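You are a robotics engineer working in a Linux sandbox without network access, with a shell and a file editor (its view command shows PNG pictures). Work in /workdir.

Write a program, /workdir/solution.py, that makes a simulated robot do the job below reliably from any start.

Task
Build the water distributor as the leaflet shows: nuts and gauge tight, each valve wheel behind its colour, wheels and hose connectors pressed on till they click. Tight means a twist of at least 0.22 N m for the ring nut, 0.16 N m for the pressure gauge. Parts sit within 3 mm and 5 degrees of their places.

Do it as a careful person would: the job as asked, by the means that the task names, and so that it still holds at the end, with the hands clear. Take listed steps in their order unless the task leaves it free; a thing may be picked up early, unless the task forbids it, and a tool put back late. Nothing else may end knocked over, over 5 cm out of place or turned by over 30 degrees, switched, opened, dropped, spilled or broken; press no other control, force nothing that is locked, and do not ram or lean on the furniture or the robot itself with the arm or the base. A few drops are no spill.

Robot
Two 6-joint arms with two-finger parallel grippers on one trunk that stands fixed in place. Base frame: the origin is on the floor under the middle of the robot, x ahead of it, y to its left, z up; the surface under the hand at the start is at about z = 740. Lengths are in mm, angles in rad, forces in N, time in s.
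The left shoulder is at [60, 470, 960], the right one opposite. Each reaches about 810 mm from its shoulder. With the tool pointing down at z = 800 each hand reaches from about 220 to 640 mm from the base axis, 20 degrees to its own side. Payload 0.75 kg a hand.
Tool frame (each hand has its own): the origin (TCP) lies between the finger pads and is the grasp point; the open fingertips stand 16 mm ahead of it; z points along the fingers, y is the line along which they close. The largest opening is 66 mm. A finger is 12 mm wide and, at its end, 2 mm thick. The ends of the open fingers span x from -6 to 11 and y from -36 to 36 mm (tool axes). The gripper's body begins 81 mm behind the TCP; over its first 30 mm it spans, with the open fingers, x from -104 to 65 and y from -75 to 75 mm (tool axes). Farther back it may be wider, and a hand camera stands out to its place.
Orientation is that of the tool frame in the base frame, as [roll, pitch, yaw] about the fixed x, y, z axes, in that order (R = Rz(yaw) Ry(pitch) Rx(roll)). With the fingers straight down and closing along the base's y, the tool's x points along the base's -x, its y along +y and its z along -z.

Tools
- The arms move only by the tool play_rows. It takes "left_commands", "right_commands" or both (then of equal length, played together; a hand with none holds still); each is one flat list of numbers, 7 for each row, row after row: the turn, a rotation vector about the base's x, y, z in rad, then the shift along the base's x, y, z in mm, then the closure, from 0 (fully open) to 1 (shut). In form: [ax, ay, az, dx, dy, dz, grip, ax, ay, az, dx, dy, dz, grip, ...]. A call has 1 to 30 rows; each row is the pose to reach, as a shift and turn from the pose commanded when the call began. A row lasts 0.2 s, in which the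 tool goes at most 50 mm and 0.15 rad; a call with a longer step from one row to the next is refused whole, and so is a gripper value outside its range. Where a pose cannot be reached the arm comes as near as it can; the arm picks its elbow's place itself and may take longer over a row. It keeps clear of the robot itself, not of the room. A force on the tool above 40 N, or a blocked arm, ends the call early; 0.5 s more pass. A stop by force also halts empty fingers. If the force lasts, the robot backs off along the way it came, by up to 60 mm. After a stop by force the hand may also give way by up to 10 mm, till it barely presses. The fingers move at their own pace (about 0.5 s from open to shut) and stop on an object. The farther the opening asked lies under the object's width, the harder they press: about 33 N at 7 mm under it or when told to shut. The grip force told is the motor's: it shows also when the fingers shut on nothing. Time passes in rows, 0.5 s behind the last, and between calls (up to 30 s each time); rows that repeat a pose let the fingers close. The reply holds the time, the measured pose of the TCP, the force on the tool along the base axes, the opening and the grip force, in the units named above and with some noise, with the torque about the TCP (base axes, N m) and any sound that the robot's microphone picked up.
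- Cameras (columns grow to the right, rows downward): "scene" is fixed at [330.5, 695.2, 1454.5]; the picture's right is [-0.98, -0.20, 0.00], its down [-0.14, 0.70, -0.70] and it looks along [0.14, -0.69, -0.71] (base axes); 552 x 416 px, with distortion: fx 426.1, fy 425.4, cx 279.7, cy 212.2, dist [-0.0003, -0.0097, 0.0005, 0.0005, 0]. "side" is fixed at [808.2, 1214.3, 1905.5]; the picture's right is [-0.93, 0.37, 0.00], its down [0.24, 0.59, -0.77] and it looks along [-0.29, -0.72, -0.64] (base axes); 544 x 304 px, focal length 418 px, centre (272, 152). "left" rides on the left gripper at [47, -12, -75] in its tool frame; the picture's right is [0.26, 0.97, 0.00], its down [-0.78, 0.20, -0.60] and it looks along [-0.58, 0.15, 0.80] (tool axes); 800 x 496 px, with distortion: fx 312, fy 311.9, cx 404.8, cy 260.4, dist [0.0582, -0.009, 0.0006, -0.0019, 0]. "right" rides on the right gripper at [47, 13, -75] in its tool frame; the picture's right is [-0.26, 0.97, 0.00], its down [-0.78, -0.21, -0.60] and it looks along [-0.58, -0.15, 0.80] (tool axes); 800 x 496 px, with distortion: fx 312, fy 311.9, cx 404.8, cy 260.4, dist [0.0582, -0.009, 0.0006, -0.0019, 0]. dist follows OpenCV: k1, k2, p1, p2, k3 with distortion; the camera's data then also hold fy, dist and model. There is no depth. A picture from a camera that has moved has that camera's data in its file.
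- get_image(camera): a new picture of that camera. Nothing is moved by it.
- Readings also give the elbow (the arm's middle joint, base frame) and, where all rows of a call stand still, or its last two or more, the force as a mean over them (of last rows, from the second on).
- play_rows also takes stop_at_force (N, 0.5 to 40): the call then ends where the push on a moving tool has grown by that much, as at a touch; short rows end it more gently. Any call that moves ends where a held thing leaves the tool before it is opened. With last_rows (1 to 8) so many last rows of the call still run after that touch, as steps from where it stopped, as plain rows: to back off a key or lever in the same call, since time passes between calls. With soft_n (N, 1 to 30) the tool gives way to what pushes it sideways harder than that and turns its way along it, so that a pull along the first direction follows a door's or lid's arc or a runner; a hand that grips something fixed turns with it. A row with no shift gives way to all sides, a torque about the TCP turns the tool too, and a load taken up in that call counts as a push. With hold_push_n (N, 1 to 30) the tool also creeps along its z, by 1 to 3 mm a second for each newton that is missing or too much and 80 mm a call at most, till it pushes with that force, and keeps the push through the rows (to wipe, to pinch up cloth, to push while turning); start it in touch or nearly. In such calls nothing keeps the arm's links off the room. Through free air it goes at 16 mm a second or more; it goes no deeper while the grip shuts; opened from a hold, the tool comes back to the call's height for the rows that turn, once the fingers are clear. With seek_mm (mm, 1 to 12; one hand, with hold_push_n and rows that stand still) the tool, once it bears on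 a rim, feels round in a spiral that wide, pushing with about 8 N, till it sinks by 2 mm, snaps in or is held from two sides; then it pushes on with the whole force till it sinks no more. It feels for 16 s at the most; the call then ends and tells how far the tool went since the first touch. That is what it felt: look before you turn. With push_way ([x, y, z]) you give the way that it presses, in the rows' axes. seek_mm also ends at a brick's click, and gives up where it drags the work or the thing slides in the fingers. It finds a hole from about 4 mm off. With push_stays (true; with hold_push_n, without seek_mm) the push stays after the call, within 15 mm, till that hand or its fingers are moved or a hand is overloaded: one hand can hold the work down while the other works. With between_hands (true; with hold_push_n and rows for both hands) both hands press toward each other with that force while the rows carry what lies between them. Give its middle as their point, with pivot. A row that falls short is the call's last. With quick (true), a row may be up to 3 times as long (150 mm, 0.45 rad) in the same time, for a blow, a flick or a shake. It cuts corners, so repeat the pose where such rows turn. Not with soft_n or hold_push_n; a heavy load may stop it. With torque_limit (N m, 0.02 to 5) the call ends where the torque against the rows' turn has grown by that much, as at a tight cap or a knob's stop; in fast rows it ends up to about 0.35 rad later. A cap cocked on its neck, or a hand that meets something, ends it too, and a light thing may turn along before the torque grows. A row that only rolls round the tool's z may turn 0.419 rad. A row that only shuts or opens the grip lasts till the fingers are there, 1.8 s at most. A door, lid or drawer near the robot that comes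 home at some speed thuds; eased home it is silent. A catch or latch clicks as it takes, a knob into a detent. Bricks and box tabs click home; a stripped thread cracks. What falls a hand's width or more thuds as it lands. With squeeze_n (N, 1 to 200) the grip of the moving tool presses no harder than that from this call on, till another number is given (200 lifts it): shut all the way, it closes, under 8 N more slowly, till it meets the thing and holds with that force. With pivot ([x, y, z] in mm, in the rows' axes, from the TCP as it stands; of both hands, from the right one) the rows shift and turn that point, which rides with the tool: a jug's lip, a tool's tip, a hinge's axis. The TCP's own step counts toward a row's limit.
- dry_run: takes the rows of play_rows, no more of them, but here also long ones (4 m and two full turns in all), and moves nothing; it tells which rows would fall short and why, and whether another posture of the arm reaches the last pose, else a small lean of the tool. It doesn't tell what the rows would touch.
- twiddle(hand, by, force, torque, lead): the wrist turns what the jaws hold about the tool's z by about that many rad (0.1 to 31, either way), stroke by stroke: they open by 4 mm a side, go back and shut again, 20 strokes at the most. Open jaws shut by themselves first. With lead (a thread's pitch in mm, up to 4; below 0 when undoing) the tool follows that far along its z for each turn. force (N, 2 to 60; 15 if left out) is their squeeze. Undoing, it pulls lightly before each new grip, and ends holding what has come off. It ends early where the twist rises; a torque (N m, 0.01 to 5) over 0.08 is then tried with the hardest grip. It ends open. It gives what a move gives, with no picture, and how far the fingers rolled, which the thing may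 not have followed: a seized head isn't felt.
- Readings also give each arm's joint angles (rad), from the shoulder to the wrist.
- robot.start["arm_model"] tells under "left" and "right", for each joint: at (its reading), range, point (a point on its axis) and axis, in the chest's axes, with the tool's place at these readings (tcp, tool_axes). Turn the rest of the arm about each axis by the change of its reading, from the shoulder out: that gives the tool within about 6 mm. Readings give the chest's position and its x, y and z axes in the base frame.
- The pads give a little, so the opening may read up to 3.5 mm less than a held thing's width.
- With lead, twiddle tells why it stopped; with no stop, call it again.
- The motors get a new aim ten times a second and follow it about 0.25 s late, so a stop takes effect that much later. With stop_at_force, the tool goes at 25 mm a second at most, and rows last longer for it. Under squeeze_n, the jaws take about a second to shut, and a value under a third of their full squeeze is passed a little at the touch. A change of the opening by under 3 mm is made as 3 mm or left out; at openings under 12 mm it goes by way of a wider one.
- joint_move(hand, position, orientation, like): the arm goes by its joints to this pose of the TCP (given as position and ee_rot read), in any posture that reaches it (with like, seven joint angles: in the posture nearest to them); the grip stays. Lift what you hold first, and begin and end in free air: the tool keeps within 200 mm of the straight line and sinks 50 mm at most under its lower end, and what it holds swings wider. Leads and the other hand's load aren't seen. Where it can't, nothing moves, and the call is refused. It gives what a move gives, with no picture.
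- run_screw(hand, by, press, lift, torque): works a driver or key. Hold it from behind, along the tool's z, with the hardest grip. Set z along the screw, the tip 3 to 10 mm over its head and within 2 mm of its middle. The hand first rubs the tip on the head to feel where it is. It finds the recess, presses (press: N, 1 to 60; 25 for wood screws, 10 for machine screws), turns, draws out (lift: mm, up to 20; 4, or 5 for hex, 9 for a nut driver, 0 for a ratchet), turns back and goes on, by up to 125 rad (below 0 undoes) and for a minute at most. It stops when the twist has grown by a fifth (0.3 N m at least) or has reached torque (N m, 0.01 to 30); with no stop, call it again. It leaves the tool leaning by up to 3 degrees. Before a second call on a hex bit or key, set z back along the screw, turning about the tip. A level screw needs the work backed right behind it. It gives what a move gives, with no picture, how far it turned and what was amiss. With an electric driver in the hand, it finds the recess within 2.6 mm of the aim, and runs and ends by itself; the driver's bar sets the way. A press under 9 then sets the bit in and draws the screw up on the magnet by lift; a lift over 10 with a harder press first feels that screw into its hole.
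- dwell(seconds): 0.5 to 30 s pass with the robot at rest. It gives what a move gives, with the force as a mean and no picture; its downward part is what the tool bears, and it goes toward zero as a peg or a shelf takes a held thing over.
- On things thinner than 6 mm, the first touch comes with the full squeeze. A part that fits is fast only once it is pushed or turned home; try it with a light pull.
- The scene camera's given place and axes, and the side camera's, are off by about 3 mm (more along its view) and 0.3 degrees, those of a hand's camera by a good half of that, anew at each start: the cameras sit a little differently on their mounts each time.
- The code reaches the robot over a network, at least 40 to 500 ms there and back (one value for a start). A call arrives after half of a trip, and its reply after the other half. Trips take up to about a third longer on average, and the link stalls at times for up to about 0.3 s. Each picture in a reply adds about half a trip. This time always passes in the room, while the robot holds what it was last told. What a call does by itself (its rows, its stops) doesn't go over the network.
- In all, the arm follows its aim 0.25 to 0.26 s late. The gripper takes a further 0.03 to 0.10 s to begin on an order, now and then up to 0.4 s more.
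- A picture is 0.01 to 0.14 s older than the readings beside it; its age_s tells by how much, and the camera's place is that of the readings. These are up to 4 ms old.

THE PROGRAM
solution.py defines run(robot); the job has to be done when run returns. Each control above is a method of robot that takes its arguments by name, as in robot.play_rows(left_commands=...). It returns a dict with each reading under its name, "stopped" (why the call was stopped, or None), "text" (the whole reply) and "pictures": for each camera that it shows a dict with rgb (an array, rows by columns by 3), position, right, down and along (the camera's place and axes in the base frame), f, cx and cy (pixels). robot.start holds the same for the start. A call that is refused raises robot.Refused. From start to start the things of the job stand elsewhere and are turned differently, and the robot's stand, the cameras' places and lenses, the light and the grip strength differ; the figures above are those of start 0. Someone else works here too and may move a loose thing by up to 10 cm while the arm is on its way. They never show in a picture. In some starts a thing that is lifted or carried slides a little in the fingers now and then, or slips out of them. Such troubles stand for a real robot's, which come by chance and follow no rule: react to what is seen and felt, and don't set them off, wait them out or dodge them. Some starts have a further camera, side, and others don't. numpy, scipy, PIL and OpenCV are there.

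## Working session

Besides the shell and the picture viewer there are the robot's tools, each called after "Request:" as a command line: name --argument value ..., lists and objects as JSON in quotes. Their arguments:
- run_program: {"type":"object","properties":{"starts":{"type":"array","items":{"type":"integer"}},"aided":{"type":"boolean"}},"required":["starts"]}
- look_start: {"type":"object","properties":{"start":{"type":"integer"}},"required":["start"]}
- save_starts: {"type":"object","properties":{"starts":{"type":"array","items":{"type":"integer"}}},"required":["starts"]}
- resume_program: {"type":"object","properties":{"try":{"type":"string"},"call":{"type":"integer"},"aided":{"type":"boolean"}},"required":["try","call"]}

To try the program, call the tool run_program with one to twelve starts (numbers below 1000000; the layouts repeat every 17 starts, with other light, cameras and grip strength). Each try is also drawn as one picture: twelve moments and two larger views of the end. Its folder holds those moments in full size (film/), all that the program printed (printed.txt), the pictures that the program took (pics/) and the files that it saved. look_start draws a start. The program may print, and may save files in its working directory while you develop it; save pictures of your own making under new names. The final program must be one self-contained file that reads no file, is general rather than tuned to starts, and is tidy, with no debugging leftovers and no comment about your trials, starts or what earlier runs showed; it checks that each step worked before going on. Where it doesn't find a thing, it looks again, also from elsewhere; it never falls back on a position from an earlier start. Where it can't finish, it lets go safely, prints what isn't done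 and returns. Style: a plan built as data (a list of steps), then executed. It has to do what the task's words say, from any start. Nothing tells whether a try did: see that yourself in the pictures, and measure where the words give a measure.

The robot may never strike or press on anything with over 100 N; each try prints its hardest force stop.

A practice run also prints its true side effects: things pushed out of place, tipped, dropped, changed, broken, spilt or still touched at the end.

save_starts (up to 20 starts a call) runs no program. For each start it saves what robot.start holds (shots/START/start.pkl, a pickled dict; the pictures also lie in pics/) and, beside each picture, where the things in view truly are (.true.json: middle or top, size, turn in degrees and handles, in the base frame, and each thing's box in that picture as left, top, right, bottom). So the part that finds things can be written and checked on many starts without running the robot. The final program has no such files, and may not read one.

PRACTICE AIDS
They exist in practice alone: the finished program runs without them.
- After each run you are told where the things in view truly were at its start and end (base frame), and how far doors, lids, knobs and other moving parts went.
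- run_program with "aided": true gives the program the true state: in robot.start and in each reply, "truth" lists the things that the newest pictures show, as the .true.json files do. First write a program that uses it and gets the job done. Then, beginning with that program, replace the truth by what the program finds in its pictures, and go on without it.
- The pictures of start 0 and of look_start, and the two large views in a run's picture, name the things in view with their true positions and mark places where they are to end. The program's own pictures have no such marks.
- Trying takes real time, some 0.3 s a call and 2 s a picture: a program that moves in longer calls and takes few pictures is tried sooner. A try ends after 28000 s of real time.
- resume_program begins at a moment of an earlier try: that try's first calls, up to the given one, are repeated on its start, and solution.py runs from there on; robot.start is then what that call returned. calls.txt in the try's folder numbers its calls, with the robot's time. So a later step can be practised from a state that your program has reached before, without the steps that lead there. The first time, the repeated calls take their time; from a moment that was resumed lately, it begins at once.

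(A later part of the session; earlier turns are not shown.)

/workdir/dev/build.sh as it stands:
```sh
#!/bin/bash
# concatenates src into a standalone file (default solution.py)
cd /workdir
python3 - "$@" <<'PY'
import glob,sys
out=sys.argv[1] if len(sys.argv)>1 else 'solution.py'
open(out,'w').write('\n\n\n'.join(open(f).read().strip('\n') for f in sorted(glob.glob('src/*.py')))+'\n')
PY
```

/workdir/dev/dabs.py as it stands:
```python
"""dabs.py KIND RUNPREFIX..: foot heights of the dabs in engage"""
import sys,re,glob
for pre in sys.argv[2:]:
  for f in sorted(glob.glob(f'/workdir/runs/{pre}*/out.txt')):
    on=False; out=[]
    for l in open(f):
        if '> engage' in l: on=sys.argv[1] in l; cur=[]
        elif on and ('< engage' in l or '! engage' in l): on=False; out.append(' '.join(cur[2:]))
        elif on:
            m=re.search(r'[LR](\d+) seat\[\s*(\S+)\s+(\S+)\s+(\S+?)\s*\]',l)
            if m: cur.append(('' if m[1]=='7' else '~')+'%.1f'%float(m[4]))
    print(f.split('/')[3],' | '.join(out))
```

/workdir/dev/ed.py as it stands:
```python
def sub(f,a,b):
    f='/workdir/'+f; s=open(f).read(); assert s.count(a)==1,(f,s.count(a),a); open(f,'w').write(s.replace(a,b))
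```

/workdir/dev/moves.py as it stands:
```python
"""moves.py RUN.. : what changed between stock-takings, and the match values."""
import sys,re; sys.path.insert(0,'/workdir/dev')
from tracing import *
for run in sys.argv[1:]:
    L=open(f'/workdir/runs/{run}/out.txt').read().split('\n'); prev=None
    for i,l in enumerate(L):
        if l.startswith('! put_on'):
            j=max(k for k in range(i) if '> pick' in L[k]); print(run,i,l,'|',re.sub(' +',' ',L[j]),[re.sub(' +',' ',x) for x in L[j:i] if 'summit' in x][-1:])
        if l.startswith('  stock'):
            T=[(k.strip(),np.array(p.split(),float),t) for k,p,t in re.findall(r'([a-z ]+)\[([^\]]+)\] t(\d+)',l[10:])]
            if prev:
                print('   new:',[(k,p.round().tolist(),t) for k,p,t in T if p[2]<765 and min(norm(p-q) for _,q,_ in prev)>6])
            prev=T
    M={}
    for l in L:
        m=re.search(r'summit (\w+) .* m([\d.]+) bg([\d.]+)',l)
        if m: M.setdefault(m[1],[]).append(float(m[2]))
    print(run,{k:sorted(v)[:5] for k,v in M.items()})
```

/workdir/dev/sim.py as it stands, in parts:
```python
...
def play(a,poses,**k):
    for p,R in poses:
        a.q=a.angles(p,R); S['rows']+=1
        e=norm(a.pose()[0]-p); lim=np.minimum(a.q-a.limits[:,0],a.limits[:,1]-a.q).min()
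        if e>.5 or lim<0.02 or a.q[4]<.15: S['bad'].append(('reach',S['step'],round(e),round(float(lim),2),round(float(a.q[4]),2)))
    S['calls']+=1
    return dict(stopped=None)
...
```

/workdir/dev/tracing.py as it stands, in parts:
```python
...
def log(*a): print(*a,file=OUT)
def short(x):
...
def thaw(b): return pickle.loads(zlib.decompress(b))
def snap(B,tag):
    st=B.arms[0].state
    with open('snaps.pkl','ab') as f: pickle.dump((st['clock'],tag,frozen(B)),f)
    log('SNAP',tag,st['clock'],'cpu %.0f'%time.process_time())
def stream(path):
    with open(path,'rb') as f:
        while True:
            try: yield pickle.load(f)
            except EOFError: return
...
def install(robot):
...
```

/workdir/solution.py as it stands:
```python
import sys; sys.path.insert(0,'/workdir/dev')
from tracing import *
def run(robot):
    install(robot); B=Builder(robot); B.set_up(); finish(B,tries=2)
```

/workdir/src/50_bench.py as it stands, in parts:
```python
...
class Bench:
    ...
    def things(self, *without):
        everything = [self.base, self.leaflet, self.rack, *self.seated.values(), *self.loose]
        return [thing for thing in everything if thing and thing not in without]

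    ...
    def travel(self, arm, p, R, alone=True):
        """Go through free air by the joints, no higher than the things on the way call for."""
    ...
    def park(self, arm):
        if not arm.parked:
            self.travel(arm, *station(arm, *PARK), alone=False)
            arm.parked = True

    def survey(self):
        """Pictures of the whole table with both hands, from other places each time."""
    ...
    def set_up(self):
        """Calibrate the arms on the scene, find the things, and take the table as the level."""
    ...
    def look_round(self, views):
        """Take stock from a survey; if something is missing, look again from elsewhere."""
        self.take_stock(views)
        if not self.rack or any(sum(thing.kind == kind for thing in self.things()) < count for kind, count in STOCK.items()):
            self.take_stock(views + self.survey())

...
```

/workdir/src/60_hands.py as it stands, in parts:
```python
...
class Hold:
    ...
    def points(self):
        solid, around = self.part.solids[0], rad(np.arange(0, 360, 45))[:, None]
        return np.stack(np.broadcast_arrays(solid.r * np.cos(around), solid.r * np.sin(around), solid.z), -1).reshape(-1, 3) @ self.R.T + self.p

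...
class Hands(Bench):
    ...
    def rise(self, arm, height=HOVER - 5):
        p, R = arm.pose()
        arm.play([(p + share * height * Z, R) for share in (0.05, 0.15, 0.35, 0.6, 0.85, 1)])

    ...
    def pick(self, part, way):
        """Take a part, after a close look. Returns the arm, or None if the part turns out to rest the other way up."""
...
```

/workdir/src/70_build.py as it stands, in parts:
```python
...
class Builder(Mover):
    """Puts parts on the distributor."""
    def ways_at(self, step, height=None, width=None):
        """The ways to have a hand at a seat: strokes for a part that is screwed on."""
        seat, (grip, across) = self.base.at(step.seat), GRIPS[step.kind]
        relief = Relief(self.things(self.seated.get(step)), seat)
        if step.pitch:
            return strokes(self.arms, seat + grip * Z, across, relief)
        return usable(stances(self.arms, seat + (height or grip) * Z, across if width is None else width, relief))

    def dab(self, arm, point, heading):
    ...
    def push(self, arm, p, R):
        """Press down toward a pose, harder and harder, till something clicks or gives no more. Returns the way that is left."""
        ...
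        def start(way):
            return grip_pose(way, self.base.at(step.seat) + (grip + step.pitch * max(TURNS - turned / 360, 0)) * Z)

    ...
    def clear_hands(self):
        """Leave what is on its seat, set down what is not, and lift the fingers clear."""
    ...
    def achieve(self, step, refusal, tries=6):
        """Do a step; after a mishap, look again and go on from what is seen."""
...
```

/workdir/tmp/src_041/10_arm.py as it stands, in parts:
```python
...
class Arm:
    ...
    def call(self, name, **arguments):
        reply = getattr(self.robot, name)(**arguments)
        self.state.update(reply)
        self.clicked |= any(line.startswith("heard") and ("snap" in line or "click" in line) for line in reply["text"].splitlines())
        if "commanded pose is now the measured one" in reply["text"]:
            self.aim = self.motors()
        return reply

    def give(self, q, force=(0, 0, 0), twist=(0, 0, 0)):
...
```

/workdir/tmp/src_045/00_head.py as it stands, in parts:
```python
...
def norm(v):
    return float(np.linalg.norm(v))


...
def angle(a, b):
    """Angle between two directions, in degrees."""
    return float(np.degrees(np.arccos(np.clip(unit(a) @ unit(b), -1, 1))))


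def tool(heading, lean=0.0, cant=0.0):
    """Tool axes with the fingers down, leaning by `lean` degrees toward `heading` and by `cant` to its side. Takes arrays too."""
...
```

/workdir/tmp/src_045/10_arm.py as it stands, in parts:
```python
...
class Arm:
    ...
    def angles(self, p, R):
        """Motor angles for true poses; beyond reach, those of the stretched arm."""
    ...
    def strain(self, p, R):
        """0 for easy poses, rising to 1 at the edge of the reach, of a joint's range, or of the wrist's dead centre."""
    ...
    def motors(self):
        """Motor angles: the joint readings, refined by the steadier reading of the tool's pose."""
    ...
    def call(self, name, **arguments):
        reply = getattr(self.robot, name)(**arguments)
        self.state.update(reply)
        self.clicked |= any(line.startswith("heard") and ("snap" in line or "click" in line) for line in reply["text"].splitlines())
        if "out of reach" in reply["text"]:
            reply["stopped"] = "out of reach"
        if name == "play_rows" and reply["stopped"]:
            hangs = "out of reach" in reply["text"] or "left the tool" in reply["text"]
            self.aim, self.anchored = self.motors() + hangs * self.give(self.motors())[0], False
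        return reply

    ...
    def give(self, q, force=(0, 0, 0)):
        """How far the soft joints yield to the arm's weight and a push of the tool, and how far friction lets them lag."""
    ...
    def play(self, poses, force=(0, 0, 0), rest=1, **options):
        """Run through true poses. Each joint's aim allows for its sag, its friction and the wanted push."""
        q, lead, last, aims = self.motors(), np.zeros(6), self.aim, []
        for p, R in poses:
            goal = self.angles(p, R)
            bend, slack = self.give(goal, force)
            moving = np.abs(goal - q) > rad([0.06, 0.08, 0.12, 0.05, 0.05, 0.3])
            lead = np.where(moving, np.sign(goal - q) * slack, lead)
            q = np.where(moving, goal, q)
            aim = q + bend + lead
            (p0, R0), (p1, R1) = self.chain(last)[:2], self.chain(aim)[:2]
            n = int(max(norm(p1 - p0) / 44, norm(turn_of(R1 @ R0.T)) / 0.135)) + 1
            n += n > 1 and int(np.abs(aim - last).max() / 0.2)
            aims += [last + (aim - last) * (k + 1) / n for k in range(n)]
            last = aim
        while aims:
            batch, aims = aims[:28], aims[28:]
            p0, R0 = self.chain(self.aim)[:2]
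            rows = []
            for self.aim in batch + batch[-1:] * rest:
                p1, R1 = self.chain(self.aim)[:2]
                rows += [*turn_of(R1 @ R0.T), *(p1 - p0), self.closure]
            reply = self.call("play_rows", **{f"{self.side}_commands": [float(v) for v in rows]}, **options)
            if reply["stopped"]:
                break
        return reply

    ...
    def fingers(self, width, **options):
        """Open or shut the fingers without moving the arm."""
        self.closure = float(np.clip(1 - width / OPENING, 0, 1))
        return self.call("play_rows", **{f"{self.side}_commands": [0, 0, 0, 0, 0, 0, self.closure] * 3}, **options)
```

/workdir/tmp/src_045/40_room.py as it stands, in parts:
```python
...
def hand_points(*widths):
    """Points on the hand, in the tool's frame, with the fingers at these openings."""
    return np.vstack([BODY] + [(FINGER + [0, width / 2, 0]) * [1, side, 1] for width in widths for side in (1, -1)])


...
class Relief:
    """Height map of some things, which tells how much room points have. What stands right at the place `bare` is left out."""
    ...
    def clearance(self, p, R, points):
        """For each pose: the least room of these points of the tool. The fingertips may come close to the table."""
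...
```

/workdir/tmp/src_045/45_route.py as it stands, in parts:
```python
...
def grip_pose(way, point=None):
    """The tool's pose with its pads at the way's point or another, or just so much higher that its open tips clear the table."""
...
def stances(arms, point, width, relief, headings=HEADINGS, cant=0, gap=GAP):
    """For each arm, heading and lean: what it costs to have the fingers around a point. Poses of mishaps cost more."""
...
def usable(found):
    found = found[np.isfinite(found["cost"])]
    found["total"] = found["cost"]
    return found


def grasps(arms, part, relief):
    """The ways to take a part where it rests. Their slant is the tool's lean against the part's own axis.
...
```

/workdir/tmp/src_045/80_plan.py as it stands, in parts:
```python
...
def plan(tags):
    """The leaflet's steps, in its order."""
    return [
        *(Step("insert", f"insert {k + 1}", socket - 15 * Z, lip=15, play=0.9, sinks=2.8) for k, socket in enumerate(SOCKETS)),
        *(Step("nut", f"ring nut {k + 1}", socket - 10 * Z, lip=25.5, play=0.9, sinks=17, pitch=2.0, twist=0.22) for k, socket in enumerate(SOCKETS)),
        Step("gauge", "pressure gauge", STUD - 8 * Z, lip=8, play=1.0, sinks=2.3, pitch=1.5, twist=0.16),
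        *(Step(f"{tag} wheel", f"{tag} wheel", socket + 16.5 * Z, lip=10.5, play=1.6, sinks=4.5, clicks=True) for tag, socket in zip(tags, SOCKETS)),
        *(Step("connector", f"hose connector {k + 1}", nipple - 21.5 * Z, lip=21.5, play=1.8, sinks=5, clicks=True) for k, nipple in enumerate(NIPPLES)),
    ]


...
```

```bash
cd /workdir && python3 - <<'E'
import sys; sys.path.insert(0,'dev')
from ed import sub
f='src/10_arm.py'
sub(f,'''        if "out of reach" in reply["text"]:
            reply["stopped"] = "out of reach"
        if name == "play_rows" and reply["stopped"]:
            hangs = "out of reach" in reply["text"] or "left the tool" in reply["text"]
            self.aim, self.anchored = self.motors() + hangs * self.give(self.motors())[0], False
''','''        if "commanded pose is now the measured one" in reply["text"]:
            self.aim = self.motors() + ("left the tool" in reply["text"]) * self.give(self.motors())[0]
        self.anchored &= not reply["stopped"] and "out of reach" not in reply["text"]
''')
sub(f,"            aim = q + bend + lead\n","            aim = np.clip(q + bend + lead, self.limits[:, 0] + 0.005, self.limits[:, 1] - 0.005)\n")
E
cat dev/sim.py; python3 - <<'E'
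import sys; sys.path.insert(0,'/workdir/dev')
from tracing import *
S=[s for s in stream('runs/048_start109/snaps.pkl') if s[1]=='insert 4']; B=thaw(S[0][2]); st=plan(B.base.notes['tags'])[3]; W=B.ways_at(st); W=np.sort(W,order='cost')
for w in W[:200]:
    if w['arm']==0 or w['cost']<W['cost'][3]: print(short(w),B.arms[w['arm']].angles(*grip_pose(w)))
E
grep -A3 'put_on insert 4' runs/048_start109/out.txt | cut -c1-200 | head -4
```

```text
"""Ideal-kinematics run of the planner on the saved set-ups. sim.py [layouts] [-v] [-jSEED: someone moves parts]"""
import sys; sys.path.insert(0,'/workdir/dev')
import tracing,lib
from tracing import *
VERB='-v' in sys.argv
S={}
Arm.motors=lambda a:a.q
def play(a,poses,**k):
    for p,R in poses:
        a.q=a.angles(p,R); S['rows']+=1
        e=norm(a.pose()[0]-p); lim=np.minimum(a.q-a.limits[:,0],a.limits[:,1]-a.q).min()
        if e>.5 or lim<0.02 or a.q[4]<.15: S['bad'].append(('reach',S['step'],round(e),round(float(lim),2),round(float(a.q[4]),2)))
    S['calls']+=1
    return dict(stopped=None)
Arm.play=play; Arm.read=lambda a,n:np.zeros(3)
Arm.width=property(lambda a:a.w)
def fingers(a,w,**k): a.w=w; S['calls']+=1
Arm.fingers=fingers
def pinch(B,a,w): a.w=w; return True
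Hands.pinch=pinch
class V: pass
def look(B,a): S['pics']+=1; v=V(); v.p,v.tool=a.pose(); return v
Bench.look=look; Bench.follow_base=lambda *a:None; lib.locate=lambda t,*a:(t.p,t.R,1 if t in S['B'].loose else .1); lib.in_fingers=lambda t,*a:t
def inspect(B,a,st,part): B.rise(a); a.w=66; part.p,part.R=B.base.at(st.seat),np.eye(3)
Builder.inspect=inspect
def push(B,a,p,R): a.play([(p,R)]); a.clicked=True; return 0
Builder.push=push
def tighten(B,a,st,sweep):
    B.stroke(a,st,sweep); return True
Builder.tighten=tighten
def note(cls,n,f):
    old=getattr(cls,n)
    def g(B,*a,**k):
        r=old(B,*a,**k); S['tr'].append(f(B,a,r)); return r
    setattr(cls,n,g)
note(Hands,'pick',lambda B,a,r:'%s%s(l%d s%d c%.1f)'%('LR'[a[1]['arm']],np.round(a[1]['point'][:2]).astype(int),a[1]['lean'],a[1]['slant'],a[1]['cost']))
note(Hands,'carry',lambda B,a,r:'=l%d c%.1f'%(r['lean'],r['cost']) if r['rest']<0 else '>(l%d c%.1f)'%(r['lean'],r['cost']))
note(Mover,'drag',lambda B,a,r:'DRAG %s %.0f far %.0f'%(np.round(a[0]-S['p0'])[:2],np.degrees(turn_of(a[1]@S['R0'].T)[2]),B.farthest(*a)))
def load(s):
    B=pickle.load(open(f'/workdir/tmp/setup_{s}.pkl','rb')); B.__class__=Builder; S.update(B=B,rows=0,calls=0,pics=0,bad=[],p0=B.base.p,R0=B.base.R,tr=[],step='')
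    for t in B.loose: t.solids=SHAPES[t.kind]; t.notes.pop('footprint',None)
    B.base.solids=distributor_shape([COLOURS[n] for n in B.base.notes['tags']]); B.base.notes.pop('footprint',None)
    for t in B.loose:
        tilt=min(TILTS[t.kind],key=lambda x:abs(x-angle(t.axis,Z))); r=resting(t.kind,np.r_[t.middle[:2],TABLE],tilt,np.degrees(np.arctan2(t.axis[1],t.axis[0]))); t.p,t.R=r.p,r.R
    for a in B.arms: a.trim=np.zeros(6); a.q=a.angles(*station(a,*PARK)); a.w=66; a.parked=True; a.hold=None; a.mishaps=[]; a.clicked=False
    return B
def simulate(B,tag,before=None):
    hops=0; t=time.process_time(); fails=0
    for st in plan(B.base.notes['tags']):
        S['tr']=[]; S['step']=st.name
        if before: before(B,st)
        try: B.put_on(st)
        except Trouble as e:
            S['tr'].append('!!'+str(e)); print(tag,st.name,*S['tr'],[short(p) for p in B.loose if p.kind==st.kind]); fails+=1
            for a in B.arms: a.hold=None; a.q=a.angles(*station(a,*PARK))
        hops+=sum(x[0]=='>' for x in S['tr']); 
        if VERB: print('  ',st.name,*S['tr'])
    print(tag,'fails',fails,'hops',hops,'calls',S['calls'],'cpu %.0f'%(time.process_time()-t),len(S['bad']),S['bad'][:2],flush=True)
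if __name__=='__main__':
    for s in [int(x) for x in sys.argv[1:] if x[0]!='-'] or range(17): simulate(load(s),s)
> put_on insert 4
SNAP insert 4 313.4 cpu 25
 > fetch (insert[679.7 262.  740. ] t0) [233]
  > pick insert[679.7 262.  740. ] t0 <L [680. 262. 769.] h300 l52 s52 sw0 r-1 c1.1/1.1>
```

```bash
cd /workdir && python3 - <<'E'
import sys; sys.path.insert(0,'dev')
from ed import sub
sub('src/70_build.py','''        """The ways to have a hand at a seat: strokes for a part that is screwed on."""''','''        """The ways to have a hand at a seat: strokes for a part that is screwed on; else those that leave the shoulder room to push."""''')
sub('src/70_build.py','''        return usable(stances(self.arms, seat + (height or grip) * Z, across if width is None else width, relief))
''','''        found = stances(self.arms, seat + (height or grip) * Z, across if width is None else width, relief)
        for arm, ways in zip(self.arms, found):
            ways["cost"] += (np.maximum(arm.angles(*grip_pose(ways))[..., 1] + 0.13 - arm.limits[1, 1], 0) / 0.03) ** 2
        return usable(found)
''')
sub('dev/sim.py',"a.clicked=False\n","a.clicked=False; a.anchored=True\n")
sub('dev/sim.py',"def push(B,a,p,R): a.play([(p,R)]);","Builder.find_lip=lambda B,a,st,h:B.base.at(st.seat)[2]+st.lip\ndef push(B,a,p,R): a.play([(p,R)]); S['room']=min(S['room'],a.limits[1,1]-a.q[1]);")
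sub('dev/sim.py',"S.update(B=B,","S.update(room=9,B=B,")
sub('dev/sim.py',"'hops',hops,","'hops',hops,'room %.2f'%S['room'],")
E
(python3 dev/sim.py 0 1 2 3 4 5 6 7 8 > tmp/s1.txt 2>&1 & python3 dev/sim.py 9 10 11 12 13 14 15 16 > tmp/s2.txt 2>&1; wait); cat tmp/s1.txt tmp/s2.txt | cut -c1-150; for k in insert gauge; do python3 dev/dabs.py $k 048; done
```

```text
0 fails 0 hops 3 room 0.12 calls 417 cpu 22 0 []
1 fails 0 hops 2 room 0.22 calls 499 cpu 14 0 []
2 fails 0 hops 1 room 0.14 calls 422 cpu 13 0 []
3 fails 0 hops 0 room 0.22 calls 380 cpu 10 0 []
4 fails 0 hops 3 room 0.14 calls 505 cpu 15 0 []
5 fails 0 hops 0 room 0.23 calls 378 cpu 10 0 []
6 fails 0 hops 3 room 0.23 calls 479 cpu 17 0 []
7 fails 0 hops 2 room 0.15 calls 445 cpu 12 0 []
8 fails 0 hops 4 room 0.11 calls 513 cpu 18 0 []
9 fails 0 hops 1 room 0.19 calls 406 cpu 11 0 []
10 fails 0 hops 2 room 0.14 calls 474 cpu 13 0 []
11 fails 0 hops 2 room 0.21 calls 464 cpu 14 0 []
12 fails 0 hops 4 room 0.20 calls 440 cpu 16 0 []
13 fails 0 hops 0 room 0.13 calls 418 cpu 11 0 []
14 fails 0 hops 2 room 0.19 calls 405 cpu 13 0 []
15 fails 0 hops 4 room 0.20 calls 522 cpu 20 0 []
16 fails 0 hops 4 room 0.11 calls 506 cpu 18 0 []
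048_start104 15.3 13.4 ~8.4 | 14.9 13.1 ~12.3 10.0 | 14.8 12.4 ~6.0 | 14.3 13.4 ~11.8 ~7.4
048_start105 15.0 13.2 ~9.2 | 15.4 13.2 ~7.4 | 14.9 12.8 ~7.2 | 14.9 13.3 ~10.2
048_start109 15.3 13.2 ~9.1 | 12.2 10.9 ~7.7 | 14.9 14.9 13.3 ~10.9 | 14.9 ~14.6 11.7
048_start112 15.3 15.3 15.1 14.9 15.3 13.3 ~10.3 | 14.7 14.4 14.0 11.9 ~7.4 | 15.2 13.2 ~7.8 | 14.6 14.8 12.9 ~9.5
048_start12 13.8 12.8 ~9.1 | 15.1 13.4 ~12.5 ~8.4 | 14.7 12.6 ~6.9 | 15.1 13.2 ~7.2
048_start15 15.3 13.3 ~7.6 | 15.0 13.4 ~11.6 | 14.9 12.9 ~8.3 | 15.3 13.6 ~10.8
048_start104 9.0 8.2 4.2
048_start105 9.4 4.4
048_start109 9.0 4.5
048_start112 10.0 10.0 5.2
048_start12 9.7 5.0
048_start15 10.0 10.1 5.3
```

```bash
cd /workdir && python3 - <<'E'
import sys; sys.path.insert(0,'dev')
from ed import sub
sub('src/80_plan.py',"lip=8, play=1.0, sinks=2.3","lip=9.5, play=1.0, sinks=3.2")
E
grep -c '> press_top' runs/048*/out.txt; python3 dev/moves.py 048_start104 048_start15 048_start12 048_start112 048_start105 048_start109 2>&1 | cut -c1-250; for r in runs/048*/; do grep -B1 '< push' $r/out.txt | grep -o -e 'seat\[[^]]*\]' -e 'F \[[^]]*\]' -e 'heard.*' | sed -E 's/.* ([^ ]+) *\]/\1/' | tr '\n' ' '; echo; done
```

```text
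runs/048_start104/out.txt:0
runs/048_start105/out.txt:0
runs/048_start109/out.txt:2
runs/048_start112/out.txt:0
runs/048_start12/out.txt:0
runs/048_start15/out.txt:0
048_start104 1100 ! put_on the yellow wheel is not where it was |  > pick yellow wheel[618.7 366.1 740. ] t0 <L [619. 366. 750.] h30 l28 s28 sw0 r-1 c0.5/0.5> [' summit pick [ 0. -0.3 1. ] m0.05 bg0.03']
048_start104 {'pick': [0.05, 0.05, 0.27, 0.3, 0.31], 'measure': [0.45, 0.46, 0.48, 0.48, 0.51], 'follow_base': [0.39, 0.39, 0.4, 0.44, 0.45]}
048_start15 267 ! put_on the insert is not where it was |  > pick insert[340.6 137.3 740. ] t0 <R [341. 137. 769.] h60 l32 s32 sw0 r-1 c0.8/0.8> [' summit pick [ 0. 10. 1.7] m0.09 bg0.04']
   new: [('distributor', [522.0, -38.0, 740.0], '0'), ('insert', [294.0, 81.0, 756.0], '104'), ('insert', [493.0, 301.0, 756.0], '104')]
048_start15 {'pick': [0.09, 0.24, 0.26, 0.29, 0.31], 'measure': [0.32, 0.37, 0.39, 0.41, 0.44], 'follow_base': [0.37, 0.37, 0.38, 0.39, 0.39]}
048_start12 {'pick': [0.24, 0.27, 0.27, 0.28, 0.29], 'measure': [0.36, 0.38, 0.39, 0.42, 0.42], 'follow_base': [0.33, 0.39, 0.39, 0.4, 0.41]}
048_start112 {'follow_base': [0.29, 0.32, 0.33, 0.34, 0.38], 'pick': [0.24, 0.25, 0.27, 0.29, 0.3], 'measure': [0.34, 0.36, 0.38, 0.39, 0.43]}
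048_start105 {'pick': [0.22, 0.25, 0.26, 0.29, 0.3], 'measure': [0.4, 0.41, 0.43, 0.43, 0.44], 'follow_base': [0.39, 0.4, 0.4, 0.4, 0.42]}
048_start109 289 ! put_on the hand did not arrive (stopped in row 5 (left hand): the force on the tool passed its limit at 40 N (the readings are from after the stop); the commanded pose is now the measured one) |  > pick insert[679.7 262. 740. ] t0 
   new: []
048_start109 {'pick': [0.2, 0.25, 0.27, 0.28, 0.29], 'measure': [0.4, 0.41, 0.44, 0.45, 0.45], 'follow_base': [0.29, 0.34, 0.35, 0.36, 0.38]}
-2.4 23. -2.4 25. -1.3 28. -3.3 29. -0.4 22. heard: snap -0.3 23. heard: snap 
-4.5 21. -1.9 23. -1.7 23. -1.2 24. 0.6 18. heard: snap -0.2 22. heard: snap 0.7 21. heard: snap 0.4 23. heard: snap 0.7 14. heard: snap -0.1 18. heard: snap 0.3 18. heard: snap 0.1 18. heard: snap 
-2.7 22. -5.3 23. -1. 28. 0.7 18. 51.3 35. 0.2 23. heard: snap | stops so far: 1, the hardest at 40 N 0.6 21. heard: snap | stops so far: 1, the hardest at 40 N -0. 18. heard: snap | stops so far: 1, the hardest at 40 N -0. 22. heard: snap | stops so far: 1, the hardest at 40 N -0. 22. heard: snap | stops so far: 1, the hardest at 40 N 0.4 21. heard: snap | stops so far: 1, the hardest at 40 N 0.4 19. heard: snap | stops so far: 1, the hardest at 40 N 0.6 16. heard: snap | stops so far: 1, the hardest at 40 N 
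-1.1 28. -1. 24. -0.7 30. -2.3 28. 0.1 24. heard: snap 1.3 20. heard: snap 0.5 21. heard: snap 0.7 22. heard: snap 0.2 17. heard: snap 0.5 19. heard: snap 0.5 16. heard: snap 0.6 18. heard: snap 
-5.6 22. -3.3 28. -2.1 23. -5.8 20. 0.4 18. heard: snap 0.4 16. heard: snap 0.1 18. heard: snap 0.5 23. heard: snap -1.1 21. heard: snap -0.8 19. heard: snap 0.1 18. heard: snap -0.8 20. heard: snap 
-0.5 34. -3.6 24. -3.9 21. -3.2 26. 0.3 24. heard: snap 0.2 21. heard: snap -0.2 19. heard: snap -0.2 21. heard: snap 0.3 14. heard: snap -0.8 20. heard: snap -1.3 22. heard: snap -0.5 19. heard: snap 
```

View /workdir/runs/048_start105/film.png

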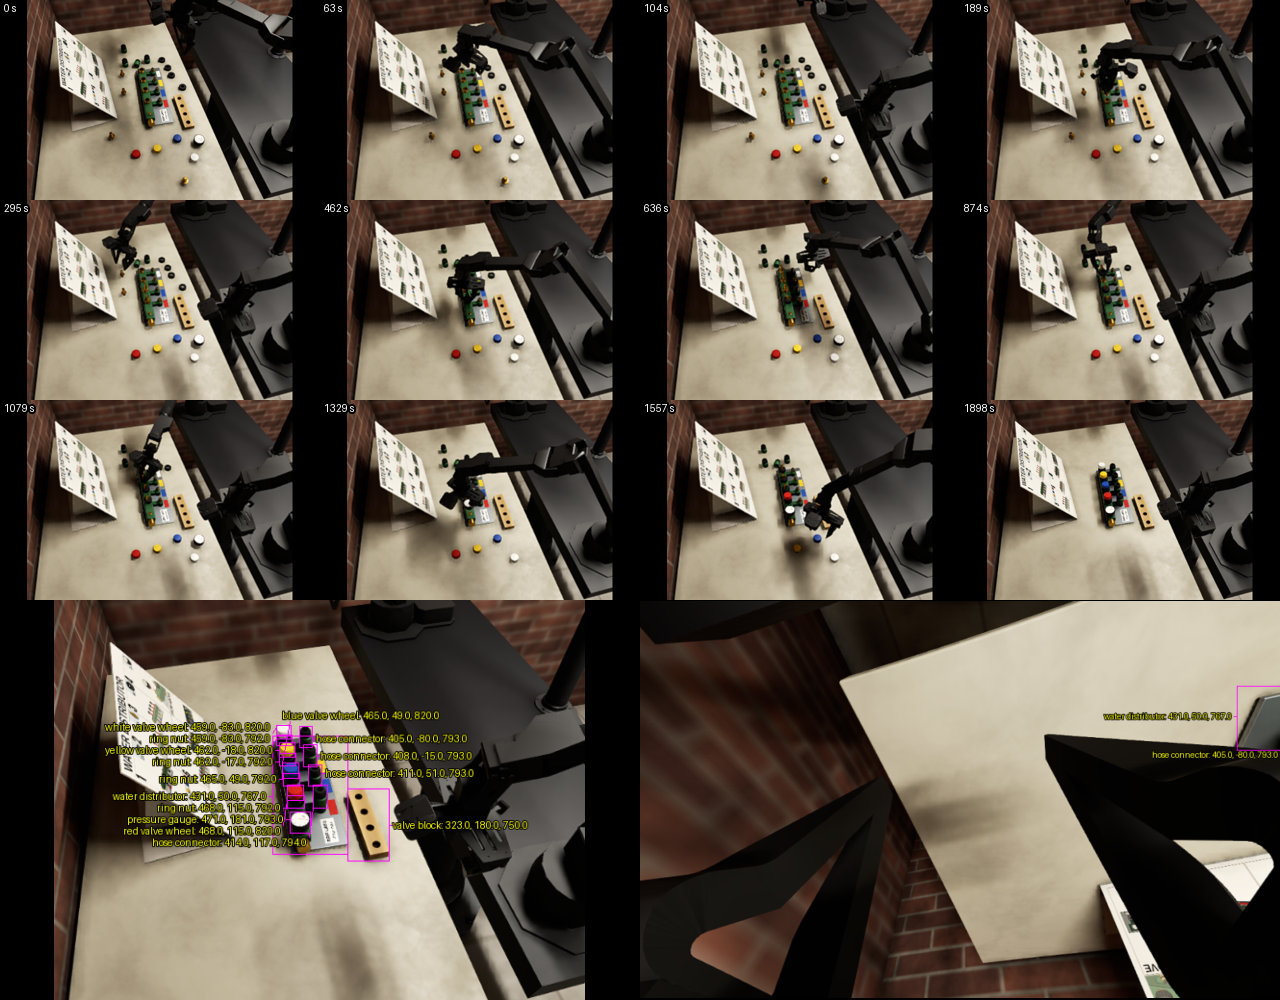

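```bash
cd /workdir; dev/build.sh && wc solution.py && python3 -c "import solution"
```

```text
  2013  13051 102071 solution.py
```

Request:
run_program --starts '[111,116]'

```text
start 111: the program ran to its end; ended at 1864 s after 861 calls; force stops 0; side effects: none; picture: runs/049_start111/film.png
truly, at the start (base frame, mm): water distributor middle [495.0, 91.0, 767.0], turned -92.0 degrees; valve insert middle [310.0, 81.0, 761.0], turned 4.0 degrees; valve insert middle [605.0, 361.0, 761.0], turned -81.0 degrees; valve insert middle [606.0, 116.0, 761.0], turned 64.0 degrees; valve insert middle [306.0, 168.0, 761.0], turned 70.0 degrees; ring nut middle [368.0, 64.0, 747.0], turned -110.0 degrees; ring nut middle [374.0, 7.0, 747.0], turned -90.0 degrees; ring nut middle [348.0, -56.0, 747.0], turned -123.0 degrees; ring nut middle [408.0, -170.0, 747.0], turned -103.0 degrees; pressure gauge middle [333.0, 371.0, 755.0], turned -67.0 degrees; red valve wheel middle [613.0, 448.0, 749.0], turned -61.0 degrees; blue valve wheel middle [447.0, 353.0, 749.0], turned -84.0 degrees; yellow valve wheel middle [605.0, 301.0, 749.0], turned -89.0 degrees; white valve wheel middle [422.0, 422.0, 749.0], turned -122.0 degrees; hose connector middle [480.0, -146.0, 762.0], turned -99.0 degrees; hose connector middle [351.0, -216.0, 762.0], turned -89.0 degrees
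truly, at the end (base frame, mm): water distributor middle [495.0, 92.0, 767.0], turned -92.0 degrees; valve insert middle [531.0, 157.0, 800.0], turned 124.0 degrees; valve insert middle [528.0, 91.0, 800.0], turned -126.0 degrees; valve insert middle [525.0, 25.0, 800.0], turned -5.0 degrees; ring nut middle [526.0, 25.0, 792.0], turned -123.0 degrees; ring nut middle [531.0, 157.0, 792.0], turned 39.0 degrees; ring nut middle [529.0, 91.0, 792.0], turned -29.0 degrees; ring nut middle [523.0, -41.0, 792.0], turned -150.0 degrees; pressure gauge middle [534.0, 223.0, 793.0], turned 138.0 degrees; red valve wheel middle [531.0, 157.0, 820.0], turned -60.0 degrees; blue valve wheel middle [528.0, 91.0, 820.0], turned 171.0 degrees; yellow valve wheel middle [525.0, 25.0, 820.0], turned -59.0 degrees; white valve wheel middle [523.0, -41.0, 820.0], turned 73.0 degrees; hose connector middle [477.0, 159.0, 793.0], turned -84.0 degrees; hose connector middle [475.0, 93.0, 793.0], turned -118.0 degrees; hose connector middle [472.0, 27.0, 792.0], turned -110.0 degrees
The distributor is built.

start 116: the program ran to its end; ended at 1786 s after 843 calls; force stops 0; side effects: none; picture: runs/049_start116/film.png
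truly, at the start (base frame, mm): water distributor middle [445.0, -40.0, 767.0], turned -93.0 degrees; valve insert middle [288.0, 305.0, 761.0], turned -157.0 degrees; valve insert middle [588.0, 139.0, 761.0], turned 153.0 degrees; valve insert middle [277.0, 63.0, 761.0], turned 13.0 degrees; valve insert middle [267.0, 0.0, 761.0], turned 44.0 degrees; ring nut middle [284.0, -77.0, 747.0], turned 29.0 degrees; ring nut middle [334.0, -155.0, 747.0], turned -77.0 degrees; ring nut middle [327.0, -225.0, 747.0], turned -90.0 degrees; ring nut middle [329.0, -280.0, 747.0], turned -99.0 degrees; pressure gauge middle [317.0, 227.0, 755.0], turned 155.0 degrees; red valve wheel middle [552.0, 198.0, 749.0], turned -77.0 degrees; blue valve wheel middle [422.0, 203.0, 749.0], turned -104.0 degrees; yellow valve wheel middle [593.0, 77.0, 749.0], turned -85.0 degrees; white valve wheel middle [478.0, 291.0, 749.0], turned -125.0 degrees; hose connector middle [394.0, -260.0, 762.0], turned -84.0 degrees; hose connector middle [362.0, -375.0, 756.0], turned -101.0 degrees
truly, at the end (base frame, mm): water distributor middle [445.0, -41.0, 767.0], turned -93.0 degrees; valve insert middle [472.0, -174.0, 800.0], turned 52.0 degrees; valve insert middle [475.0, -107.0, 800.0], turned -178.0 degrees; valve insert middle [479.0, -42.0, 800.0], turned 27.0 degrees; valve insert middle [482.0, 24.0, 800.0], turned 163.0 degrees; ring nut middle [482.0, 24.0, 792.0], turned 127.0 degrees; ring nut middle [475.0, -108.0, 792.0], turned 24.0 degrees; ring nut middle [479.0, -42.0, 792.0], turned 71.0 degrees; ring nut middle [472.0, -174.0, 792.0], turned 38.0 degrees; pressure gauge middle [485.0, 90.0, 793.0], turned 141.0 degrees; red valve wheel middle [482.0, 24.0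, 820.0], turned -122.0 degrees; blue valve wheel middle [479.0, -42.0, 820.0], turned 165.0 degrees; yellow valve wheel middle [475.0, -107.0, 820.0], turned -71.0 degrees; white valve wheel middle [472.0, -174.0, 820.0], turned -36.0 degrees; hose connector middle [425.0, -39.0, 793.0], turned -158.0 degrees; hose connector middle [418.0, -171.0, 793.0], turned 165.0 degrees
The distributor is built.
```

```bash
cd /workdir && cp solution.py tmp/solution_049.py; cat > dev/stress.py <<'E'
"""Practice only: scatter parts by dropping them, to test finding and gripping them in odd poses."""
from tracing import *
import tracing
def scatter(B,seed,share=1.0,near=0.0):
    rng=np.random.default_rng(seed)
    for part in list(B.loose):
        if rng.random()>share: continue
        ways=grasps(B.arms,part,Relief(B.things(part)))
        if not len(ways): continue
        way=ways[ways['cost'].argmin()]
        try:
            arm=B.pick(part,way)
            if not arm: continue
            for _ in range(200):
                if rng.random()<near: pt=B.base.at([rng.uniform(-170,170),rng.uniform(-85,85),rng.uniform(95,115)])
                else:
                    pt=np.r_[part.p[:2]*.9+.1*np.array([450,part.p[1]])+rng.uniform(-15,15,2),TABLE+rng.uniform(55,85)]
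                R=tool(way['heading']+rng.uniform(-30,30),np.clip(way['lean']+rng.choice([-1,1])*rng.uniform(20,70),-55,55)); p=pt-R@PAD
                if arm.strain(p,R)<.8 and Relief(B.things(part)).clearance(p[None],R[None],np.vstack([hand_points(66),arm.hold.points()]))[0]>10: B.travel(arm,p,R); break
            arm.fingers(OPENING); arm.hold=None; B.loose.remove(part); B.rise(arm)
        except Trouble as e: tracing.log('scatter',e); B.clear_hands()
    for a in B.arms: B.park(a)
def truths(views):
    T=[]
    for tr in views:
        for t in tr or []:
            if not any(t['name']==u['name'] and norm(np.array(t['centre'])-u['centre'])<6 for u in T): T.append(t)
    return [t for t in T if 'distributor' not in t['name'] and 'block' not in t['name']]
def compare(B,T,out=print):
    mine=B.loose+list(B.seated.values()); used=set()
    for t in T:
        c=[(norm(np.array(t['centre'])-p.middle),i) for i,p in enumerate(mine) if p.kind.split()[0] in t['name']]
        d,i=min(c,default=(99,0))
        if d>14: out('MISSED',t['name'],t['centre'],t['tilt'])
        else:
            used.add(i)
            if abs(angle(mine[i].axis,Z)-t['tilt'])>8: out('TILT',t['name'],t['centre'],t['tilt'],short(mine[i]))
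    for i,p in enumerate(mine):
        if i not in used: out('FALSE',short(p))
    out('tilts',[(t['name'].split()[-1][:3],t['tilt']) for t in T if t['tilt']>5])
def stress(robot,share=1.0,near=0.0,build=True):
    install(robot); B=Builder(robot); B.set_up(); scatter(B,int(robot.start['left_position'][0]*10),share,near)
    n=CUR['n']; snap(B,'scattered'); B.look_round(B.survey()); snap(B,'surveyed')
    compare(B,truths([e['truth'] for e in list(stream('views.pkl'))[n:]]))
    if not build: return
    failed=[]
    for st in plan(B.base.notes['tags']):
        if any(norm((st.seat-f.seat)[:2])<1 for f in failed): continue
        try: B.achieve(st,robot.Refused,3)
        except Trouble as e: failed.append(st); B.clear_hands()
    print('failed',[s.name for s in failed]); snap(B,'end')
E
cat > solution.py <<'E'
import sys; sys.path.insert(0,'/workdir/dev')
from stress import *
def run(robot): stress(robot)
E
```

```text
(no output)
```

Request:
run_program --starts '[122,124,128]' --aided true

```text
start 122: the program ran to its end; ended at 3490 s after 1716 calls; force stops 0; side effects: none; picture: runs/050_start122/film.png
truly, at the start (base frame, mm): water distributor middle [432.0, 49.0, 767.0], turned -93.0 degrees; valve insert middle [642.0, 239.0, 761.0], turned 133.0 degrees; valve insert middle [408.0, 479.0, 761.0], turned -165.0 degrees; valve insert middle [565.0, 13.0, 761.0], turned -18.0 degrees; valve insert middle [557.0, -111.0, 761.0], turned 6.0 degrees; ring nut middle [284.0, 38.0, 747.0], turned -103.0 degrees; ring nut middle [315.0, -54.0, 747.0], turned -89.0 degrees; ring nut middle [319.0, -114.0, 747.0], turned -101.0 degrees; ring nut middle [335.0, -182.0, 747.0], turned -108.0 degrees; pressure gauge middle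 [307.0, 339.0, 755.0], turned -99.0 degrees; red valve wheel middle [559.0, 335.0, 749.0], turned -134.0 degrees; blue valve wheel middle [386.0, 305.0, 749.0], turned 111.0 degrees; yellow valve wheel middle [475.0, 332.0, 749.0], turned -79.0 degrees; white valve wheel middle [347.0, 402.0, 749.0], turned -63.0 degrees; hose connector middle [533.0, -188.0, 762.0], turned -72.0 degrees; hose connector middle [414.0, -190.0, 762.0], turned -98.0 degrees
truly, at the end (base frame, mm): 
MISSED valve insert [540.0, -136.0, 751.0] 104
TILT ring nut [346.0, -91.0, 751.0] 166 nut[356. -90. 740.] t0
TILT yellow valve wheel [403.0, 313.0, 749.0] 180 yellow wheel[408.3 316.  740.5] t0
FALSE connector[ 517.3 -131.5  757.4] t93
tilts [('ins', 104), ('ins', 104), ('ins', 104), ('nut', 166), ('nut', 90), ('gau', 91), ('whe', 90), ('whe', 180), ('con', 95), ('con', 95)]
insert 4: the part is not seen
insert 4: the part is not seen
insert 4: the part is not seen
ring nut 3: something is in the way of the nut
ring nut 3: something is in the way of the nut
ring nut 3: no grip takes the nut to its place
hose connector 1: the hand met something on its way down
hose connector 1: the hand met something on its way down
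hose connector 3: the hand met something on its way down
failed ['insert 4', 'ring nut 3']

start 124: the program ran to its end; ended at 4228 s after 2067 calls; force stops 0; side effects: none; picture: runs/050_start124/film.png
truly, at the start (base frame, mm): water distributor middle [444.0, 48.0, 767.0], turned -91.0 degrees; valve insert middle [429.0, 484.0, 761.0], turned 47.0 degrees; valve insert middle [567.0, 24.0, 761.0], turned 123.0 degrees; valve insert middle [265.0, 235.0, 761.0], turned 138.0 degrees; valve insert middle [427.0, 263.0, 761.0], turned 41.0 degrees; ring nut middle [313.0, 19.0, 747.0], turned 46.0 degrees; ring nut middle [296.0, -45.0, 747.0], turned -83.0 degrees; ring nut middle [399.0, -173.0, 747.0], turned -109.0 degrees; ring nut middle [305.0, -141.0, 747.0], turned -57.0 degrees; pressure gauge middle [298.0, 315.0, 755.0], turned -59.0 degrees; red valve wheel middle [500.0, 386.0, 749.0], turned -59.0 degrees; blue valve wheel middle [373.0, 304.0, 749.0], turned 6.0 degrees; yellow valve wheel middle [519.0, 287.0, 749.0], turned -117.0 degrees; white valve wheel middle [309.0, 389.0, 749.0], turned -74.0 degrees; hose connector middle [550.0, -69.0, 762.0], turned -85.0 degrees; hose connector middle [361.0, -295.0, 762.0], turned -74.0 degrees
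truly, at the end (base frame, mm): water distributor middle [444.0, 49.0, 767.0], turned -91.0 degrees; valve insert middle [477.0, 49.0, 800.0], turned -120.0 degrees; valve insert middle [476.0, -83.0, 800.0], turned 141.0 degrees; valve insert middle [479.0, 115.0, 800.0], turned 4.0 degrees; valve insert middle [477.0, -16.0, 800.0], turned -63.0 degrees; ring nut middle [479.0, 115.0, 792.0], turned 93.0 degrees; ring nut middle [382.0, -30.0, 755.0], turned -93.0 degrees; ring nut middle [478.0, 49.0, 792.0], turned 169.0 degrees; ring nut middle [477.0, -17.0, 792.0], turned 91.0 degrees; pressure gauge middle [480.0, 181.0, 793.0], turned 118.0 degrees; red valve wheel middle [479.0, 115.0, 820.0], turned 104.0 degrees; blue valve wheel middle [477.0, 49.0, 820.0], turned -115.0 degrees; yellow valve wheel middle [477.0, -16.0, 820.0], turned 152.0 degrees; white valve wheel middle [278.0, 405.0, 749.0], turned -83.0 degrees; hose connector middle [424.0, 50.0, 793.0], turned -37.0 degrees; hose connector middle [423.0, -16.0, 793.0], turned -116.0 degrees
TILT valve insert [294.0, 223.0, 761.0] 38 insert[290.9 223.6 740.2] t0
MISSED ring nut [381.0, -31.0, 755.0] 180
MISSED hose connector [309.0, -267.0, 762.0] 180
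FALSE connector[ 661.6 -158.9  785.1] t180
FALSE connector[ 308.2 -212.3  757.2] t93
tilts [('ins', 104), ('ins', 104), ('ins', 38), ('ins', 104), ('nut', 180), ('gau', 91), ('con', 95), ('con', 180)]
insert 1: the insert does not slide in
insert 4: something is in the way of the insert
ring nut 4: the part is not seen
ring nut 4: the part is not seen
ring nut 4: the part is not seen
hose connector 1: something is in the way of the connector
hose connector 3: the hand does not get down to the table
hose connector 3: the hand met something on its way down
failed ['ring nut 4']

start 128: the program ran to its end; ended at 3065 s after 1381 calls; force stops 0; side effects: none; picture: runs/050_start128/film.png
truly, at the start (base frame, mm): water distributor middle [495.0, 91.0, 767.0], turned -92.0 degrees; valve insert middle [310.0, 81.0, 761.0], turned 4.0 degrees; valve insert middle [605.0, 361.0, 761.0], turned -81.0 degrees; valve insert middle [606.0, 116.0, 761.0], turned 64.0 degrees; valve insert middle [306.0, 168.0, 761.0], turned 70.0 degrees; ring nut middle [368.0, 64.0, 747.0], turned -110.0 degrees; ring nut middle [374.0, 7.0, 747.0], turned -90.0 degrees; ring nut middle [348.0, -56.0, 747.0], turned -123.0 degrees; ring nut middle [408.0, -170.0, 747.0], turned -103.0 degrees; pressure gauge middle [333.0, 371.0, 755.0], turned -67.0 degrees; red valve wheel middle [613.0, 448.0, 749.0], turned -61.0 degrees; blue valve wheel middle [447.0, 353.0, 749.0], turned -84.0 degrees; yellow valve wheel middle [605.0, 301.0, 749.0], turned -89.0 degrees; white valve wheel middle [422.0, 422.0, 749.0], turned -122.0 degrees; hose connector middle [480.0, -146.0, 762.0], turned -99.0 degrees; hose connector middle [351.0, -216.0, 762.0], turned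 -89.0 degrees
truly, at the end (base frame, mm): water distributor middle [464.0, 100.0, 767.0], turned -93.0 degrees; valve insert middle [361.0, 127.0, 750.0], turned -92.0 degrees; valve insert middle [501.0, 164.0, 800.0], turned -171.0 degrees; valve insert middle [492.0, -33.0, 800.0], turned -99.0 degrees; valve insert middle [495.0, 33.0, 800.0], turned -152.0 degrees; ring nut middle [495.0, 33.0, 792.0], turned 125.0 degrees; ring nut middle [502.0, 165.0, 792.0], turned -32.0 degrees; ring nut middle [491.0, -33.0, 792.0], turned 129.0 degrees; ring nut middle [497.0, -207.0, 747.0], turned -113.0 degrees; pressure gauge middle [505.0, 231.0, 793.0], turned 97.0 degrees; red valve wheel middle [501.0, 164.0, 820.0], turned -3.0 degrees; blue valve wheel middle [498.0, 332.0, 749.0], turned -109.0 degrees; yellow valve wheel middle [495.0, 33.0, 820.0], turned 178.0 degrees; white valve wheel middle [492.0, -33.0, 820.0], turned -103.0 degrees; hose connector middle [448.0, 168.0, 793.0], turned 80.0 degrees; hose connector middle [444.0, 102.0, 793.0], turned -58.0 degrees
FALSE red wheel[619.1 458.6 740. ] t0
FALSE nut[ 492.7 -204.7  754.9] t180
FALSE gauge[325.9 390.7 740. ] t0
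FALSE blue wheel[491.8 334.8 740. ] t0
FALSE insert[322.6 177.7 755.7] t104
FALSE insert[592.7 352.7 756.4] t105
FALSE yellow wheel[594.4 266.8 740.2] t0
FALSE nut[376.3  56.1 739.8] t0
FALSE nut[387.    4.7 740. ] t0
FALSE insert[335.  130.7 755.6] t105
FALSE connector[ 602.8 -112.3  757.3] t93
FALSE connector[ 346.9 -211.1  756.9] t92
FALSE nut[400.9 -50.9 740. ] t0
FALSE connector[ 456.3 -139.5  757.1] t95
FALSE connector[ 579.4 -212.5  785.2] t180
FALSE white wheel[334.8 433.  740.2] t0
FALSE insert[545.1 140.4 755.8] t104
tilts []
insert 2: the hand did not arrive (None)
insert 2: the hand did not arrive (None)
insert 2: the hand did not arrive (None)
insert 3: the hand met something on its way down
yellow wheel: the hand does not get down to the table
failed ['insert 2']
```

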